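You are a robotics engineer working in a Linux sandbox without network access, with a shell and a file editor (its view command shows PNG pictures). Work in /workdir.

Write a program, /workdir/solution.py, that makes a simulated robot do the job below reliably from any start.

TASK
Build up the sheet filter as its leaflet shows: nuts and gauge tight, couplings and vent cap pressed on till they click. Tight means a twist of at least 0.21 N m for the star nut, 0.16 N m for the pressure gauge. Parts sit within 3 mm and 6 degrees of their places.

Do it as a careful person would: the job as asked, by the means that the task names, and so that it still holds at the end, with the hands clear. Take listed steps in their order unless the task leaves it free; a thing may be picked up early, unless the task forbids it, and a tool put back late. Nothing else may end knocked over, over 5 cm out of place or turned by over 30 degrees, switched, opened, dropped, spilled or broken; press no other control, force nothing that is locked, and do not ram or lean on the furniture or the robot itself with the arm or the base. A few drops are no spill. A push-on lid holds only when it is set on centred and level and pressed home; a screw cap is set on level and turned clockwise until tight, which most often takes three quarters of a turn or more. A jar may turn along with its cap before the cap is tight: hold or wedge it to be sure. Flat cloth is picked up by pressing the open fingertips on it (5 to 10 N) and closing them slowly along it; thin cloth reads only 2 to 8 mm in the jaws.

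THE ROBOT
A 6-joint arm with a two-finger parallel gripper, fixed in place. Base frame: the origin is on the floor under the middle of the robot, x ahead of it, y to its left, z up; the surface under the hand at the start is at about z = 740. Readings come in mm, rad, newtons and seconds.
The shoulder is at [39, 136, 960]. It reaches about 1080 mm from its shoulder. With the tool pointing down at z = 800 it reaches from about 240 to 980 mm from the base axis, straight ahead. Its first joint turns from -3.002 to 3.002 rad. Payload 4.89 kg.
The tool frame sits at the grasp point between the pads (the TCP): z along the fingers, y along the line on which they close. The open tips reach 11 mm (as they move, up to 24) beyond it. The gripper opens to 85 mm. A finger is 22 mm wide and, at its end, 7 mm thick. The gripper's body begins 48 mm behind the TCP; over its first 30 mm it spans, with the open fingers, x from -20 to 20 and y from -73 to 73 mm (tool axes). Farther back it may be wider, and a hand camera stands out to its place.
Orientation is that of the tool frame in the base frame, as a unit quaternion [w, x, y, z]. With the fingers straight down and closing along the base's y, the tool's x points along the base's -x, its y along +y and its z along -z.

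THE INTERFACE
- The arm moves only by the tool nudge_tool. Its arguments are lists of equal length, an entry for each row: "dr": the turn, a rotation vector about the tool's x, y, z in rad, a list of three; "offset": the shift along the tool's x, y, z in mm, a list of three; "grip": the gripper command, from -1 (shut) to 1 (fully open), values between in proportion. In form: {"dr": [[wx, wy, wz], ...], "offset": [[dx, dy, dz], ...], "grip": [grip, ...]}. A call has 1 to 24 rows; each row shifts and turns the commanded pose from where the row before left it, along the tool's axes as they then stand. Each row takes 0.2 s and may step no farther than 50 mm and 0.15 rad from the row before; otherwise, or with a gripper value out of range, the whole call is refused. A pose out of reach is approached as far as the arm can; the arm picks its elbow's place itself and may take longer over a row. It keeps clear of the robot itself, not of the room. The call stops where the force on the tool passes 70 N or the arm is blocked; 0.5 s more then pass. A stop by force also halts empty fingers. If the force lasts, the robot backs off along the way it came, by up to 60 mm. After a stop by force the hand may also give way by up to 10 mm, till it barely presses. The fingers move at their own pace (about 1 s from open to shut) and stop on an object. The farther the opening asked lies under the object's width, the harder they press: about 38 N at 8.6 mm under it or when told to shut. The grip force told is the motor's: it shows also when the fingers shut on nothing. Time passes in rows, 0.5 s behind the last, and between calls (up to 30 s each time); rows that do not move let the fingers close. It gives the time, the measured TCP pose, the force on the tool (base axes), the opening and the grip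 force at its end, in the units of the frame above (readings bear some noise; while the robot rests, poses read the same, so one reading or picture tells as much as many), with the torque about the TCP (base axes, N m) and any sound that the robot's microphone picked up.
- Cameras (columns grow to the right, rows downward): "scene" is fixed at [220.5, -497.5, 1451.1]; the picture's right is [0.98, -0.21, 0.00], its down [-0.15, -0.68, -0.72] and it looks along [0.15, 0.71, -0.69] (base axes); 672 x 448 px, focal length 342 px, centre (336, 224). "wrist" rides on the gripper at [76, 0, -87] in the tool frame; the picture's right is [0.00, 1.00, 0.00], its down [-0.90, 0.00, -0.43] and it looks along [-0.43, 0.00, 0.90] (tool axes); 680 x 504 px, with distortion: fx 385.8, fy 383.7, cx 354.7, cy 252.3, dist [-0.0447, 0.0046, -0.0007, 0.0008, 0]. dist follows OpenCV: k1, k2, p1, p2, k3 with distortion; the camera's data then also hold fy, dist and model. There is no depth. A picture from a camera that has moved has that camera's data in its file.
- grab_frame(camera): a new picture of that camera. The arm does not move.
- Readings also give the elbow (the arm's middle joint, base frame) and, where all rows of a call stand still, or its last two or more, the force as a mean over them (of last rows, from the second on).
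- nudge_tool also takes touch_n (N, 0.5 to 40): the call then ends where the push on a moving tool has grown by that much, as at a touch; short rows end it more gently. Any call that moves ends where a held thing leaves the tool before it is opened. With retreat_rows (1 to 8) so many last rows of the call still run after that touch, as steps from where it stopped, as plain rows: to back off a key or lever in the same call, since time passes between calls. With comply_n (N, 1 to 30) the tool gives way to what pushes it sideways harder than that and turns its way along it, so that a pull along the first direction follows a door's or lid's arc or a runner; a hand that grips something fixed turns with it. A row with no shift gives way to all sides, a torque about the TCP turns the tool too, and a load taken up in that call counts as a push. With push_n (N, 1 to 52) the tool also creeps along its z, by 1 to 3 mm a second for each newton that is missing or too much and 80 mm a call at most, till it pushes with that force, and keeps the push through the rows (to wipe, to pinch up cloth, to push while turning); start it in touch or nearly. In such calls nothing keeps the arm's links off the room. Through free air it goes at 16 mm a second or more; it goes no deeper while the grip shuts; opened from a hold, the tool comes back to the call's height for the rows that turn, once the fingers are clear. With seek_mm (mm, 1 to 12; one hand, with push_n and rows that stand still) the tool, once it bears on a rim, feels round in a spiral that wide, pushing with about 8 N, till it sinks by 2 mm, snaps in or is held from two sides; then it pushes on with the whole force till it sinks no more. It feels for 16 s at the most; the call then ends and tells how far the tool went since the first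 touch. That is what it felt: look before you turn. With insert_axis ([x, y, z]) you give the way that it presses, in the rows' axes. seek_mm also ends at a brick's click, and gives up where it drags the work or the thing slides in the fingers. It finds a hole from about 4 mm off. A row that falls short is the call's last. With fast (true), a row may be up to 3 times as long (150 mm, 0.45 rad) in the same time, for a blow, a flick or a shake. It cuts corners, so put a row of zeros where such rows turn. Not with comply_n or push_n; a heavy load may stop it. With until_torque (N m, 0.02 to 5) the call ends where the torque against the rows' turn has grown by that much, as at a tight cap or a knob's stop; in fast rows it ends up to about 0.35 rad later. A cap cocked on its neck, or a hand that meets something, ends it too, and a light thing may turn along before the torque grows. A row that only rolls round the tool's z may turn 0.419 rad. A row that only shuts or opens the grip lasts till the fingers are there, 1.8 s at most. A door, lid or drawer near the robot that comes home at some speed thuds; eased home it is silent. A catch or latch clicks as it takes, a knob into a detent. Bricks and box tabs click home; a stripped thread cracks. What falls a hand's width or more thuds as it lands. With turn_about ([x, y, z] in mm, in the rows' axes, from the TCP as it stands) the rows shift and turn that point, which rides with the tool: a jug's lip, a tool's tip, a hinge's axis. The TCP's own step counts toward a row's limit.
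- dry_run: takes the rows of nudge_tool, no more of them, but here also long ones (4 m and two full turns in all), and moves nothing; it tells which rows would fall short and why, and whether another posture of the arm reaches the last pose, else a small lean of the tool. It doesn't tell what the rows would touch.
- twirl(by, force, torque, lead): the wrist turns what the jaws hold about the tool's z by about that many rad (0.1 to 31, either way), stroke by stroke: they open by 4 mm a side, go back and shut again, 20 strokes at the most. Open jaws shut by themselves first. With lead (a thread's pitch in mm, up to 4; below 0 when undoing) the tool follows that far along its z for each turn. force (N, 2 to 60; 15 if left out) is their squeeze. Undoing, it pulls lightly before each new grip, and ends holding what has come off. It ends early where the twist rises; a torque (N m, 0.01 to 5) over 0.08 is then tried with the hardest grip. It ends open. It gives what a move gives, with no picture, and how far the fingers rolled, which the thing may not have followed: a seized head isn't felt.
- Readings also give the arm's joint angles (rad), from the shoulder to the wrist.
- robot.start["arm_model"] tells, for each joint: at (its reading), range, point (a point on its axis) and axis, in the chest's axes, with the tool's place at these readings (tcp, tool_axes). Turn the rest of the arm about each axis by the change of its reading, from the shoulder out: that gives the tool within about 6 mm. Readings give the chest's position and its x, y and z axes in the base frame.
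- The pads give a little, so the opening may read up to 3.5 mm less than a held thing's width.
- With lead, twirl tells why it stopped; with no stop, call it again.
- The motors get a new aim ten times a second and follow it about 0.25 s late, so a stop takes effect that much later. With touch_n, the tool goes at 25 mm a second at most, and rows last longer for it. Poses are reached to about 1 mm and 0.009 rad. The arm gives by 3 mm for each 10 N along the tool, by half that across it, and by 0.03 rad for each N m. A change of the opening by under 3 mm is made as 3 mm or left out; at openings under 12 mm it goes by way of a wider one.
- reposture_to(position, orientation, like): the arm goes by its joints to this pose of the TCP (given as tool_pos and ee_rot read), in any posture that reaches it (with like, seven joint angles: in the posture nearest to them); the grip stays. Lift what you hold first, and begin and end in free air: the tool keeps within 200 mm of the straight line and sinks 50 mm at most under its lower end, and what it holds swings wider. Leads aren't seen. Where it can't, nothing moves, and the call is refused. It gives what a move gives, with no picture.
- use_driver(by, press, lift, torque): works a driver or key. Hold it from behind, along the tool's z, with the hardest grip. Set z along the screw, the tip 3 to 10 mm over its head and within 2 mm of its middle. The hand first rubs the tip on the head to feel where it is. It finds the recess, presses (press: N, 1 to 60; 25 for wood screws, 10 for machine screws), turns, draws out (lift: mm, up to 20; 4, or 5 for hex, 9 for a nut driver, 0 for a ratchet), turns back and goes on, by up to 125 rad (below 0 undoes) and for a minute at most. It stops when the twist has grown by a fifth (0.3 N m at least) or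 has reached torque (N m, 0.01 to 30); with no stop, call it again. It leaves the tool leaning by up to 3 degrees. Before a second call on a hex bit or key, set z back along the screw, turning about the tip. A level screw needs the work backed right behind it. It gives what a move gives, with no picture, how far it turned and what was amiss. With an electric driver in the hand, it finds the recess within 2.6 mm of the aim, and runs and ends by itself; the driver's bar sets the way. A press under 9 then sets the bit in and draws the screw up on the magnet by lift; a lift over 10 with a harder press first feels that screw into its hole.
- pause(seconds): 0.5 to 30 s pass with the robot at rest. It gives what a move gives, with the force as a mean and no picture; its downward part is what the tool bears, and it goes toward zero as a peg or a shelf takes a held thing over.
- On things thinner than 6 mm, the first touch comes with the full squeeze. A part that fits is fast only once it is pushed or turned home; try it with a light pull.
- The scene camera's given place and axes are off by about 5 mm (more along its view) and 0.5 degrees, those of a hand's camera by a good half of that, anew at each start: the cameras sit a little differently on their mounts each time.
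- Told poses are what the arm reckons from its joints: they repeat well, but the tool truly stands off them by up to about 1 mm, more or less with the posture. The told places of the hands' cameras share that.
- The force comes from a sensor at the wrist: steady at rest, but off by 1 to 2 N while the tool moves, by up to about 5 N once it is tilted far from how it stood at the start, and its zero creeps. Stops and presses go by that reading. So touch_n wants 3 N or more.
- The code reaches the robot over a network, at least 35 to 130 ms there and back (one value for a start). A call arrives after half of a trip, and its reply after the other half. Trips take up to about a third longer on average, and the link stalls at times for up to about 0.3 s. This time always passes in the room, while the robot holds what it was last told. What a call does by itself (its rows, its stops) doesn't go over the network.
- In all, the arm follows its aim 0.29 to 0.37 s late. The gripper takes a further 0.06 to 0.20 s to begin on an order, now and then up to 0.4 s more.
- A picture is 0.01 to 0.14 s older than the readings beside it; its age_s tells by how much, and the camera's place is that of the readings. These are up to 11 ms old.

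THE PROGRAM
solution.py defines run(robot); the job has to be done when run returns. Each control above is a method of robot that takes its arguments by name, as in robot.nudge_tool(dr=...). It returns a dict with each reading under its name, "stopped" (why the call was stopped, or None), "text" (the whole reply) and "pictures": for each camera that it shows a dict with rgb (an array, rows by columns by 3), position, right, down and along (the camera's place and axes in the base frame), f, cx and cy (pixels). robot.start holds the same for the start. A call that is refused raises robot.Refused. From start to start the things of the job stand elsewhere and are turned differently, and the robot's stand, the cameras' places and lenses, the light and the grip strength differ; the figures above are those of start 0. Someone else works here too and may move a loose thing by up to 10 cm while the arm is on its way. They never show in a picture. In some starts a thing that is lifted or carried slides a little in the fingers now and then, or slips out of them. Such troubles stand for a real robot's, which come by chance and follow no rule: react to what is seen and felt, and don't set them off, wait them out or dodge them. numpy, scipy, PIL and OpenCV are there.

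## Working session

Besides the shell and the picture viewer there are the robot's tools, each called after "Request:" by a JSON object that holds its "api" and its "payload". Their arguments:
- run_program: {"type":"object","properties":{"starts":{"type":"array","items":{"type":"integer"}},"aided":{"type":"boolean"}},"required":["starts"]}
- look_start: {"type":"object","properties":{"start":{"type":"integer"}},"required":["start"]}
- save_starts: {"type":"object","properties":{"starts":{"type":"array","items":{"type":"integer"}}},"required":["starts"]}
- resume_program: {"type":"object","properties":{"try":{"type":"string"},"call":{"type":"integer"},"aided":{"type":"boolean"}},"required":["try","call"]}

Start 0 reads:
clock: 0.0
tool_pos: [445.2, 194.7, 1079.4]
ee_rot: [0.001, 0.0, 1.0, 0.0]
contact_force: [0.0, 0.0, 0.0]
wrist_torque: [0.0, 0.0, 0.0]
gripper_width: 85.2
gripper_force: 0.0
joint angles: [0.152, -0.185, 0.0, 1.901, 1.716, 1.571, 0.152]
elbow: [-17.9, -5.1, 1377.9]
chest position: [-0.3, 0.1, 960.1]
chest axes: [[1.0, 0.0, 0.0], [0.0, 1.0, 0.0], [0.0, 0.0, 1.0]]
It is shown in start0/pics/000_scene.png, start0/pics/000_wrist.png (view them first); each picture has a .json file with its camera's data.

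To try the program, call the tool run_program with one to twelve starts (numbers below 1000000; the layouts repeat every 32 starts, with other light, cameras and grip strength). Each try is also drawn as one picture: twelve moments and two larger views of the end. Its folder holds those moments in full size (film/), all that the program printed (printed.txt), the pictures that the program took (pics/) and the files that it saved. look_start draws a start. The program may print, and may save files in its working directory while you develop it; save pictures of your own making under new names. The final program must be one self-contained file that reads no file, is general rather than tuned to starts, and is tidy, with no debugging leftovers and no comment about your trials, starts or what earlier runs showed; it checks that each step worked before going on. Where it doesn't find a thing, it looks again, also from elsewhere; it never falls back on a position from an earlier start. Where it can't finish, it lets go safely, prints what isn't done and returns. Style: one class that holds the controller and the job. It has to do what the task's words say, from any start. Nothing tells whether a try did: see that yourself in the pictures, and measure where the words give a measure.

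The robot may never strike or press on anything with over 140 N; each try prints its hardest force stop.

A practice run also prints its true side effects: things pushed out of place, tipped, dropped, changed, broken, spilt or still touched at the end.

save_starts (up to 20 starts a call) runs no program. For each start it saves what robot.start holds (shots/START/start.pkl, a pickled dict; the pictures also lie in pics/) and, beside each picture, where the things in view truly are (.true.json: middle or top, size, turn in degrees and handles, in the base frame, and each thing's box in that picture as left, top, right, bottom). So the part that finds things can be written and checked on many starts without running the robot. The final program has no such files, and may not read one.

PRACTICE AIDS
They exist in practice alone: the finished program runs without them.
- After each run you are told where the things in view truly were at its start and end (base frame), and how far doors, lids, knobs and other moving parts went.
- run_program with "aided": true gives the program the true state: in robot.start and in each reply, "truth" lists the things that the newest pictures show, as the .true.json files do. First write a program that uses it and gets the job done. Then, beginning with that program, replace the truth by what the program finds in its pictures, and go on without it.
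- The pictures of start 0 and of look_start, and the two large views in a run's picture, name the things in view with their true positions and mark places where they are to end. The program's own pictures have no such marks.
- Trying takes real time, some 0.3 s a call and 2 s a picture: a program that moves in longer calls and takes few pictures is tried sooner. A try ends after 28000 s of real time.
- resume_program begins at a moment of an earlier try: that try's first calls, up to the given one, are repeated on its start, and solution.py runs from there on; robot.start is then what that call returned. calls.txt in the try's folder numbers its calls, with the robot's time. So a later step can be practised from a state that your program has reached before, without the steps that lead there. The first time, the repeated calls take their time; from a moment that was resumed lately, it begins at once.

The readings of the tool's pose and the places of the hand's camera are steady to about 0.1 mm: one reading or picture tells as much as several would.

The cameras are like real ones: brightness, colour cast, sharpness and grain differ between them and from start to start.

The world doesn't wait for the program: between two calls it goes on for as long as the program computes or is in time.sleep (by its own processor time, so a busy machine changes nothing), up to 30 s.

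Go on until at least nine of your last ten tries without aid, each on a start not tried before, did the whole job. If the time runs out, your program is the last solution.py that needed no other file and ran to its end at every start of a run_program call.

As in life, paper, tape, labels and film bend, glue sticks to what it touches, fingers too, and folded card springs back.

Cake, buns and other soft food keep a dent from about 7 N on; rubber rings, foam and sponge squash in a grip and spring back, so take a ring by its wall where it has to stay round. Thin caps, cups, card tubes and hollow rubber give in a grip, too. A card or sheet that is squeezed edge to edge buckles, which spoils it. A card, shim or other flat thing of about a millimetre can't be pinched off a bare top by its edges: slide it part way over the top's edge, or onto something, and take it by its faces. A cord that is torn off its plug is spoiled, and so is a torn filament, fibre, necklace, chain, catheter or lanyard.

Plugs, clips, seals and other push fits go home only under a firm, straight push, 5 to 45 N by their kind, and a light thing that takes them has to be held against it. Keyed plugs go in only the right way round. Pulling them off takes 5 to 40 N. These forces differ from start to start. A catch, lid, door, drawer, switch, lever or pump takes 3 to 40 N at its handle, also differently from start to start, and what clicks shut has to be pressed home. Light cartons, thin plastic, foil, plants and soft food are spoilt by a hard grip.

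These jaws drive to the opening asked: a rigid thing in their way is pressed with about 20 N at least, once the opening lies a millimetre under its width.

```bash
cd /workdir; ls -laR . | head -50; cat start0/pics/*.json; nproc; free -g; python3 -V; pip list 2>/dev/null
```

```text
.:
total 16
drwxr-xr-x  4 agent agent 4096 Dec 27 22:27 .
drwxr-xr-x 22 root  root  4096 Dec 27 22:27 ..
drwxr-xr-x  2 agent agent 4096 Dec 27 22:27 pics
drwxr-xr-x  3 agent agent 4096 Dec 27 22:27 start0

./pics:
total 8
drwxr-xr-x 2 agent agent 4096 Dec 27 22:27 .
drwxr-xr-x 4 agent agent 4096 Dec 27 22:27 ..

./start0:
total 12
drwxr-xr-x 3 agent agent 4096 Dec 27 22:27 .
drwxr-xr-x 4 agent agent 4096 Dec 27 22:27 ..
drwxr-xr-x 2 agent agent 4096 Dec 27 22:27 pics

./start0/pics:
total 996
drwxr-xr-x 2 agent agent   4096 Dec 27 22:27 .
drwxr-xr-x 3 agent agent   4096 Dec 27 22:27 ..
-rw-r--r-- 1 agent agent    197 Jan  1  1970 000_scene.json
-rw-r--r-- 1 agent agent 470406 Jan  1  1970 000_scene.png
-rw-r--r-- 1 agent agent    273 Jan  1  1970 000_wrist.json
-rw-r--r-- 1 agent agent 530146 Jan  1  1970 000_wrist.png
{"position": [220.5, -497.5, 1451.1], "right": [0.9774, -0.2113, 0.0], "down": [-0.1463, -0.6769, -0.7213], "along": [0.1524, 0.7051, -0.6926], "f": 341.5, "cx": 336.0, "cy": 224.0, "age_s": 0.105}{"position": [368.7, 194.8, 1166.1], "right": [0.0015, 1.0, 0.0003], "down": [0.9022, -0.0014, 0.4313], "along": [0.4313, -0.0004, -0.9022], "f": 385.8, "cx": 354.7, "cy": 252.3, "fy": 383.7, "dist": [-0.0447, 0.0046, -0.0007, 0.0008, 0], "model": "radial", "age_s": 0.029}2
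               total        used        free      shared  buff/cache   available
Mem:               3           0           3           0           0           3
Swap:              0           0           0
Python 3.13.15
```

View /workdir/start0/pics/000_scene.png

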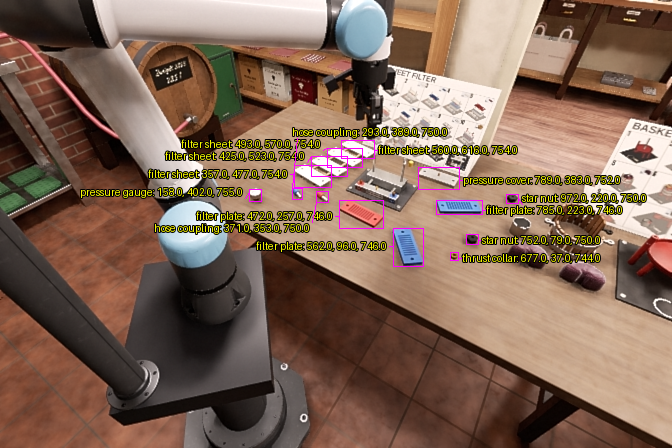

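View /workdir/start0/pics/000_wrist.png

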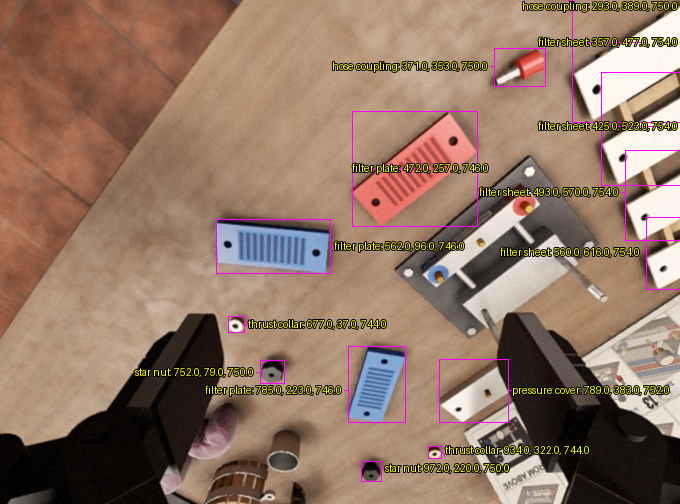

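Request:
{"api": "save_starts", "payload": {"starts": [0,1,2,3,4,5,6,7,8,9,10,11,12,13,14,15]}}

```text
shots/0: start.pkl, pics/000_scene.true.json, pics/000_wrist.true.json
shots/1: start.pkl, pics/000_scene.true.json, pics/000_wrist.true.json
shots/2: start.pkl, pics/000_scene.true.json, pics/000_wrist.true.json
shots/3: start.pkl, pics/000_scene.true.json, pics/000_wrist.true.json
shots/4: start.pkl, pics/000_scene.true.json, pics/000_wrist.true.json
shots/5: start.pkl, pics/000_scene.true.json, pics/000_wrist.true.json
shots/6: start.pkl, pics/000_scene.true.json, pics/000_wrist.true.json
shots/7: start.pkl, pics/000_scene.true.json, pics/000_wrist.true.json
shots/8: start.pkl, pics/000_scene.true.json, pics/000_wrist.true.json
shots/9: start.pkl, pics/000_scene.true.json, pics/000_wrist.true.json
shots/10: start.pkl, pics/000_scene.true.json, pics/000_wrist.true.json
shots/11: start.pkl, pics/000_scene.true.json, pics/000_wrist.true.json
shots/12: start.pkl, pics/000_scene.true.json, pics/000_wrist.true.json
shots/13: start.pkl, pics/000_scene.true.json, pics/000_wrist.true.json
shots/14: start.pkl, pics/000_scene.true.json, pics/000_wrist.true.json
shots/15: start.pkl, pics/000_scene.true.json, pics/000_wrist.true.json
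```

```bash
cd /workdir; ls -R shots | head -30; cat shots/0/pics/*.true.json; python3 -c "
import pickle
d=pickle.load(open('shots/0/start.pkl','rb'))
for k,v in d.items():
    if k!='pictures': print(k,v)
print({k:{a:(b if a!='rgb' else b.shape) for a,b in v.items()} for k,v in d['pictures'].items()})
"; python3 -c "
import cv2,scipy,numpy,PIL; print(cv2.__version__,scipy.__version__,numpy.__version__,PIL.__version__)"; python3 -c "import matplotlib; print(matplotlib.__version__)"; python3 -c "import torch"; which gcc g++
```

```text
shots:
0
1
10
11
12
13
14
15
2
3
4
5
6
7
8
9

shots/0:
pics
start.pkl

shots/0/pics:
000_scene.json
000_scene.png
000_scene.true.json
000_wrist.json
000_wrist.png
000_wrist.true.json

{"time_s": 0.0, "things": [{"name": "filter sheet", "centre": [357.0, 477.0, 754.0], "size": [130.0, 52.0, 4.0], "yaw": -56.0, "tilt": 0, "foot_top_z": [752.0, 756.0], "box": [294, 165, 331, 187]}, {"name": "filter plate", "centre": [562.0, 96.0, 746.0], "size": [130.0, 52.0, 12.0], "yaw": 84.0, "tilt": 0, "foot_top_z": [740.0, 752.0], "box": [393, 228, 423, 266]}, {"name": "filter sheet", "centre": [425.0, 523.0, 754.0], "size": [130.0, 52.0, 4.0], "yaw": -56.0, "tilt": 0, "foot_top_z": [752.0, 756.0], "box": [311, 156, 347, 176]}, {"name": "filter plate", "centre": [472.0, 257.0, 746.0], "size": [130.0, 52.0, 12.0], "yaw": -50.0, "tilt": 0, "foot_top_z": [740.0, 752.0], "box": [339, 200, 383, 228]}, {"name": "filter sheet", "centre": [493.0, 570.0, 754.0], "size": [130.0, 52.0, 4.0], "yaw": -56.0, "tilt": 0, "foot_top_z": [752.0, 756.0], "box": [327, 148, 362, 167]}, {"name": "filter plate", "centre": [785.0, 223.0, 746.0], "size": [130.0, 52.0, 12.0], "yaw": -13.0, "tilt": 0, "foot_top_z": [740.0, 752.0], "box": [436, 200, 482, 214]}, {"name": "filter sheet",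 "centre": [560.0, 616.0, 754.0], "size": [130.0, 52.0, 4.0], "yaw": -56.0, "tilt": 0, "foot_top_z": [752.0, 756.0], "box": [341, 140, 374, 158]}, {"name": "pressure cover", "centre": [789.0, 383.0, 752.0], "size": [130.0, 52.0, 25.0], "yaw": 136.0, "tilt": 0, "foot_top_z": [740.0, 765.0], "box": [418, 167, 459, 189]}, {"name": "thrust collar", "centre": [934.0, 322.0, 744.0], "size": [19.0, 19.0, 9.0], "yaw": -93.0, "tilt": 0, "foot_top_z": [740.0, 749.0]}, {"name": "thrust collar", "centre": [677.0, 37.0, 744.0], "size": [19.0, 19.0, 9.0], "yaw": 88.0, "tilt": 0, "foot_top_z": [740.0, 749.0], "box": [450, 252, 458, 260]}, {"name": "star nut", "centre": [752.0, 79.0, 750.0], "size": [32.0, 28.0, 20.0], "yaw": 137.0, "tilt": 0, "foot_top_z": [740.0, 760.0], "box": [466, 234, 478, 244]}, {"name": "star nut", "centre": [972.0, 220.0, 750.0], "size": [32.0, 28.0, 20.0], "yaw": -116.0, "tilt": 0, "foot_top_z": [740.0, 760.0], "box": [506, 194, 518, 203]}, {"name": "pressure gauge", "centre": [158.0, 402.0, 755.0], "size": [36.0, 36.0, 30.0], "yaw": -73.0, "tilt": 0, "foot_top_z": [740.0, 770.0], "box": [249, 189, 261, 201]}, {"name": "hose coupling", "centre": [371.0, 353.0, 750.0], "size": [21.0, 21.0, 44.0], "yaw": -63.0, "tilt": 90, "foot_top_z": [740.0, 761.0], "box": [316, 191, 328, 202]}, {"name": "hose coupling", "centre": [293.0, 389.0, 750.0], "size": [21.0, 21.0, 44.0], "yaw": -71.0, "tilt": 90, "foot_top_z": [740.0, 761.0], "box": [292, 188, 302, 199]}]}{"time_s": 0.0, "things": [{"name": "filter sheet", "centre": [357.0, 477.0, 754.0], "size": [130.0, 52.0, 4.0], "yaw": -56.0, "tilt": 0, "foot_top_z": [752.0, 756.0], "box": [572, -14, 719, 122]}, {"name": "filter plate", "centre": [562.0, 96.0, 746.0], "size": [130.0, 52.0, 12.0], "yaw": 84.0, "tilt": 0, "foot_top_z":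 [740.0, 752.0], "box": [216, 219, 330, 273]}, {"name": "filter sheet", "centre": [425.0, 523.0, 754.0], "size": [130.0, 52.0, 4.0], "yaw": -56.0, "tilt": 0, "foot_top_z": [752.0, 756.0], "box": [601, 72, 720, 185]}, {"name": "filter plate", "centre": [472.0, 257.0, 746.0], "size": [130.0, 52.0, 12.0], "yaw": -50.0, "tilt": 0, "foot_top_z": [740.0, 752.0], "box": [352, 111, 477, 226]}, {"name": "filter sheet", "centre": [493.0, 570.0, 754.0], "size": [130.0, 52.0, 4.0], "yaw": -56.0, "tilt": 0, "foot_top_z": [752.0, 756.0], "box": [625, 150, 721, 240]}, {"name": "filter plate", "centre": [785.0, 223.0, 746.0], "size": [130.0, 52.0, 12.0], "yaw": -13.0, "tilt": 0, "foot_top_z": [740.0, 752.0], "box": [348, 346, 405, 422]}, {"name": "filter sheet", "centre": [560.0, 616.0, 754.0], "size": [130.0, 52.0, 4.0], "yaw": -56.0, "tilt": 0, "foot_top_z": [752.0, 756.0], "box": [646, 217, 721, 289]}, {"name": "pressure cover", "centre": [789.0, 383.0, 752.0], "size": [130.0, 52.0, 25.0], "yaw": 136.0, "tilt": 0, "foot_top_z": [740.0, 765.0], "box": [439, 359, 508, 422]}, {"name": "thrust collar", "centre": [934.0, 322.0, 744.0], "size": [19.0, 19.0, 9.0], "yaw": -93.0, "tilt": 0, "foot_top_z": [740.0, 749.0], "box": [428, 446, 441, 458]}, {"name": "thrust collar", "centre": [677.0, 37.0, 744.0], "size": [19.0, 19.0, 9.0], "yaw": 88.0, "tilt": 0, "foot_top_z": [740.0, 749.0], "box": [228, 316, 244, 332]}, {"name": "star nut", "centre": [752.0, 79.0, 750.0], "size": [32.0, 28.0, 20.0], "yaw": 137.0, "tilt": 0, "foot_top_z": [740.0, 760.0], "box": [260, 360, 284, 383]}, {"name": "star nut", "centre": [972.0, 220.0, 750.0], "size": [32.0, 28.0, 20.0], "yaw": -116.0, "tilt": 0, "foot_top_z": [740.0, 760.0], "box": [361, 461, 381, 481]}, {"name": "pressure gauge", "centre": [158.0, 402.0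, 755.0], "size": [36.0, 36.0, 30.0], "yaw": -73.0, "tilt": 0, "foot_top_z": [740.0, 770.0]}, {"name": "hose coupling", "centre": [371.0, 353.0, 750.0], "size": [21.0, 21.0, 44.0], "yaw": -63.0, "tilt": 90, "foot_top_z": [740.0, 761.0], "box": [494, 48, 545, 86]}, {"name": "hose coupling", "centre": [293.0, 389.0, 750.0], "size": [21.0, 21.0, 44.0], "yaw": -71.0, "tilt": 90, "foot_top_z": [740.0, 761.0], "box": [543, -21, 598, -6]}]}stopped None
text clock: 0.0
tool_pos: [445.2, 194.7, 1079.4]
ee_rot: [0.001, 0.0, 1.0, 0.0]
contact_force: [0.0, 0.0, 0.0]
wrist_torque: [0.0, 0.0, 0.0]
gripper_width: 85.2
gripper_force: 0.0
joint angles: [0.152, -0.185, 0.0, 1.901, 1.716, 1.571, 0.152]
elbow: [-17.9, -5.1, 1377.9]
chest position: [-0.3, 0.1, 960.1]
chest axes: [[1.0, 0.0, 0.0], [0.0, 1.0, 0.0], [0.0, 0.0, 1.0]]
clock 0.0
tool_pos [445.2, 194.7, 1079.4]
ee_rot [0.001, 0.0, 1.0, 0.0]
contact_force [0.0, 0.0, 0.0]
wrist_torque [0.0, 0.0, 0.0]
gripper_width 85.2
gripper_force 0.0
joint angles [0.152, -0.185, 0.0, 1.901, 1.716, 1.571, 0.152]
elbow [-17.9, -5.1, 1377.9]
chest position [-0.3, 0.1, 960.1]
chest axes [[1.0, 0.0, 0.0], [0.0, 1.0, 0.0], [0.0, 0.0, 1.0]]
arm_model {'at': [0.15237, -0.18466, 0.0, 1.89997, 1.71653, 1.57115, 0.15219], 'range': [[-2.96706, 2.96706], [-1.65806, 1.95477], [0.0, 0.0], [0.03491, 2.86234], [-1.15192, 4.76475], [-2.96706, 2.96706], [-3.05433, 3.05433]], 'point': [[60.0, 0.0, 0.0], [39.0, 136.4, 0.0], [39.0, 136.4, 0.0], [-18.2, -4.9, 417.8], [365.2, 54.0, 361.3], [345.9, 179.5, 361.3], [444.9, 194.7, 261.4]], 'axis': [[0.0, 0.0, 1.0], [-0.1518, 0.9884, 0.0], [0.0, 0.0, 0.0], [-0.1518, 0.9884, 0.0], [0.1518, -0.9884, 0.0], [-0.9884, -0.1518, -0.0011], [0.0012, -0.0002, -1.0]], 'slides': [False, False, False, False, False, False, False], 'tcp': [445.1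, 194.6, 119.4], 'tool_axes': [[-1.0, -0.0002, -0.0012], [-0.0002, 1.0, -0.0002], [0.0012, -0.0002, -1.0]]}
{'scene': {'position': array([ 220.5, -497.5, 1451.1]), 'right': array([ 0.9774, -0.2113,  0.    ]), 'down': array([-0.1463, -0.6769, -0.7213]), 'along': array([ 0.1524,  0.7051, -0.6926]), 'f': 341.5, 'cx': 336.0, 'cy': 224.0, 'age_s': 0.105, 'rgb': (448, 672, 3)}, 'wrist': {'position': array([ 368.7,  194.8, 1166.1]), 'right': array([1.5e-03, 1.0e+00, 3.0e-04]), 'down': array([ 0.9022, -0.0014,  0.4313]), 'along': array([ 4.313e-01, -4.000e-04, -9.022e-01]), 'f': 385.8, 'cx': 354.7, 'cy': 252.3, 'fy': 383.7, 'dist': array([-0.0447,  0.0046, -0.0007,  0.0008,  0.    ]), 'model': 'radial', 'age_s': 0.029, 'rgb': (504, 680, 3)}}
4.12.0 1.16.1 2.3.5 12.3.0Traceback (most recent call last):
  File "<string>", line 1, in <module>
    import matplotlib; print(matplotlib.__version__)
    ^^^^^^^^^^^^^^^^^
ModuleNotFoundError: No module named 'matplotlib'
Traceback (most recent call last):
  File "<string>", line 1, in <module>
    import torch
ModuleNotFoundError: No module named 'torch'
which: no gcc in (/usr/local/sbin:/usr/local/bin:/usr/sbin:/usr/bin:/sbin:/bin)
which: no g++ in (/usr/local/sbin:/usr/local/bin:/usr/sbin:/usr/bin:/sbin:/bin)
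```

Request:
{"api": "save_starts", "payload": {"starts": [16,17,18,19,20,21,22,23,24,25,26,27,28,29,30,31]}}

```text
shots/16: start.pkl, pics/000_scene.true.json, pics/000_wrist.true.json
shots/17: start.pkl, pics/000_scene.true.json, pics/000_wrist.true.json
shots/18: start.pkl, pics/000_scene.true.json, pics/000_wrist.true.json
shots/19: start.pkl, pics/000_scene.true.json, pics/000_wrist.true.json
shots/20: start.pkl, pics/000_scene.true.json, pics/000_wrist.true.json
shots/21: start.pkl, pics/000_scene.true.json, pics/000_wrist.true.json
shots/22: start.pkl, pics/000_scene.true.json, pics/000_wrist.true.json
shots/23: start.pkl, pics/000_scene.true.json, pics/000_wrist.true.json
shots/24: start.pkl, pics/000_scene.true.json, pics/000_wrist.true.json
shots/25: start.pkl, pics/000_scene.true.json, pics/000_wrist.true.json
shots/26: start.pkl, pics/000_scene.true.json, pics/000_wrist.true.json
shots/27: start.pkl, pics/000_scene.true.json, pics/000_wrist.true.json
shots/28: start.pkl, pics/000_scene.true.json, pics/000_wrist.true.json
shots/29: start.pkl, pics/000_scene.true.json, pics/000_wrist.true.json
shots/30: start.pkl, pics/000_scene.true.json, pics/000_wrist.true.json
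shots/31: start.pkl, pics/000_scene.true.json, pics/000_wrist.true.json
```

```bash
cd /workdir; mkdir -p dev; cat > dev/mont.py <<'E'
import pickle,cv2,numpy as np,sys
def mont(ims,cols):
    h=max(i.shape[0] for i in ims);w=max(i.shape[1] for i in ims)
    rows=(len(ims)+cols-1)//cols
    M=np.zeros((rows*h,cols*w,3),np.uint8)
    for k,i in enumerate(ims):
        M[k//cols*h:k//cols*h+i.shape[0],k%cols*w:k%cols*w+i.shape[1]]=i
    return M
if __name__=='__main__':
  for cam in('scene','wrist'):
    for g in range(4):
        ims=[]
        for s in range(g*6,g*6+6):
            d=pickle.load(open(f'shots/{s}/start.pkl','rb'))
            im=d['pictures'][cam]['rgb'][...,::-1].copy()
            cv2.putText(im,str(s),(5,25),0,1,(0,255,0),2)
            ims.append(im)
        cv2.imwrite(f'dev/m_{cam}{g}.png',mont(ims,3))
E
python3 dev/mont.py
```

```text
(no output)
```

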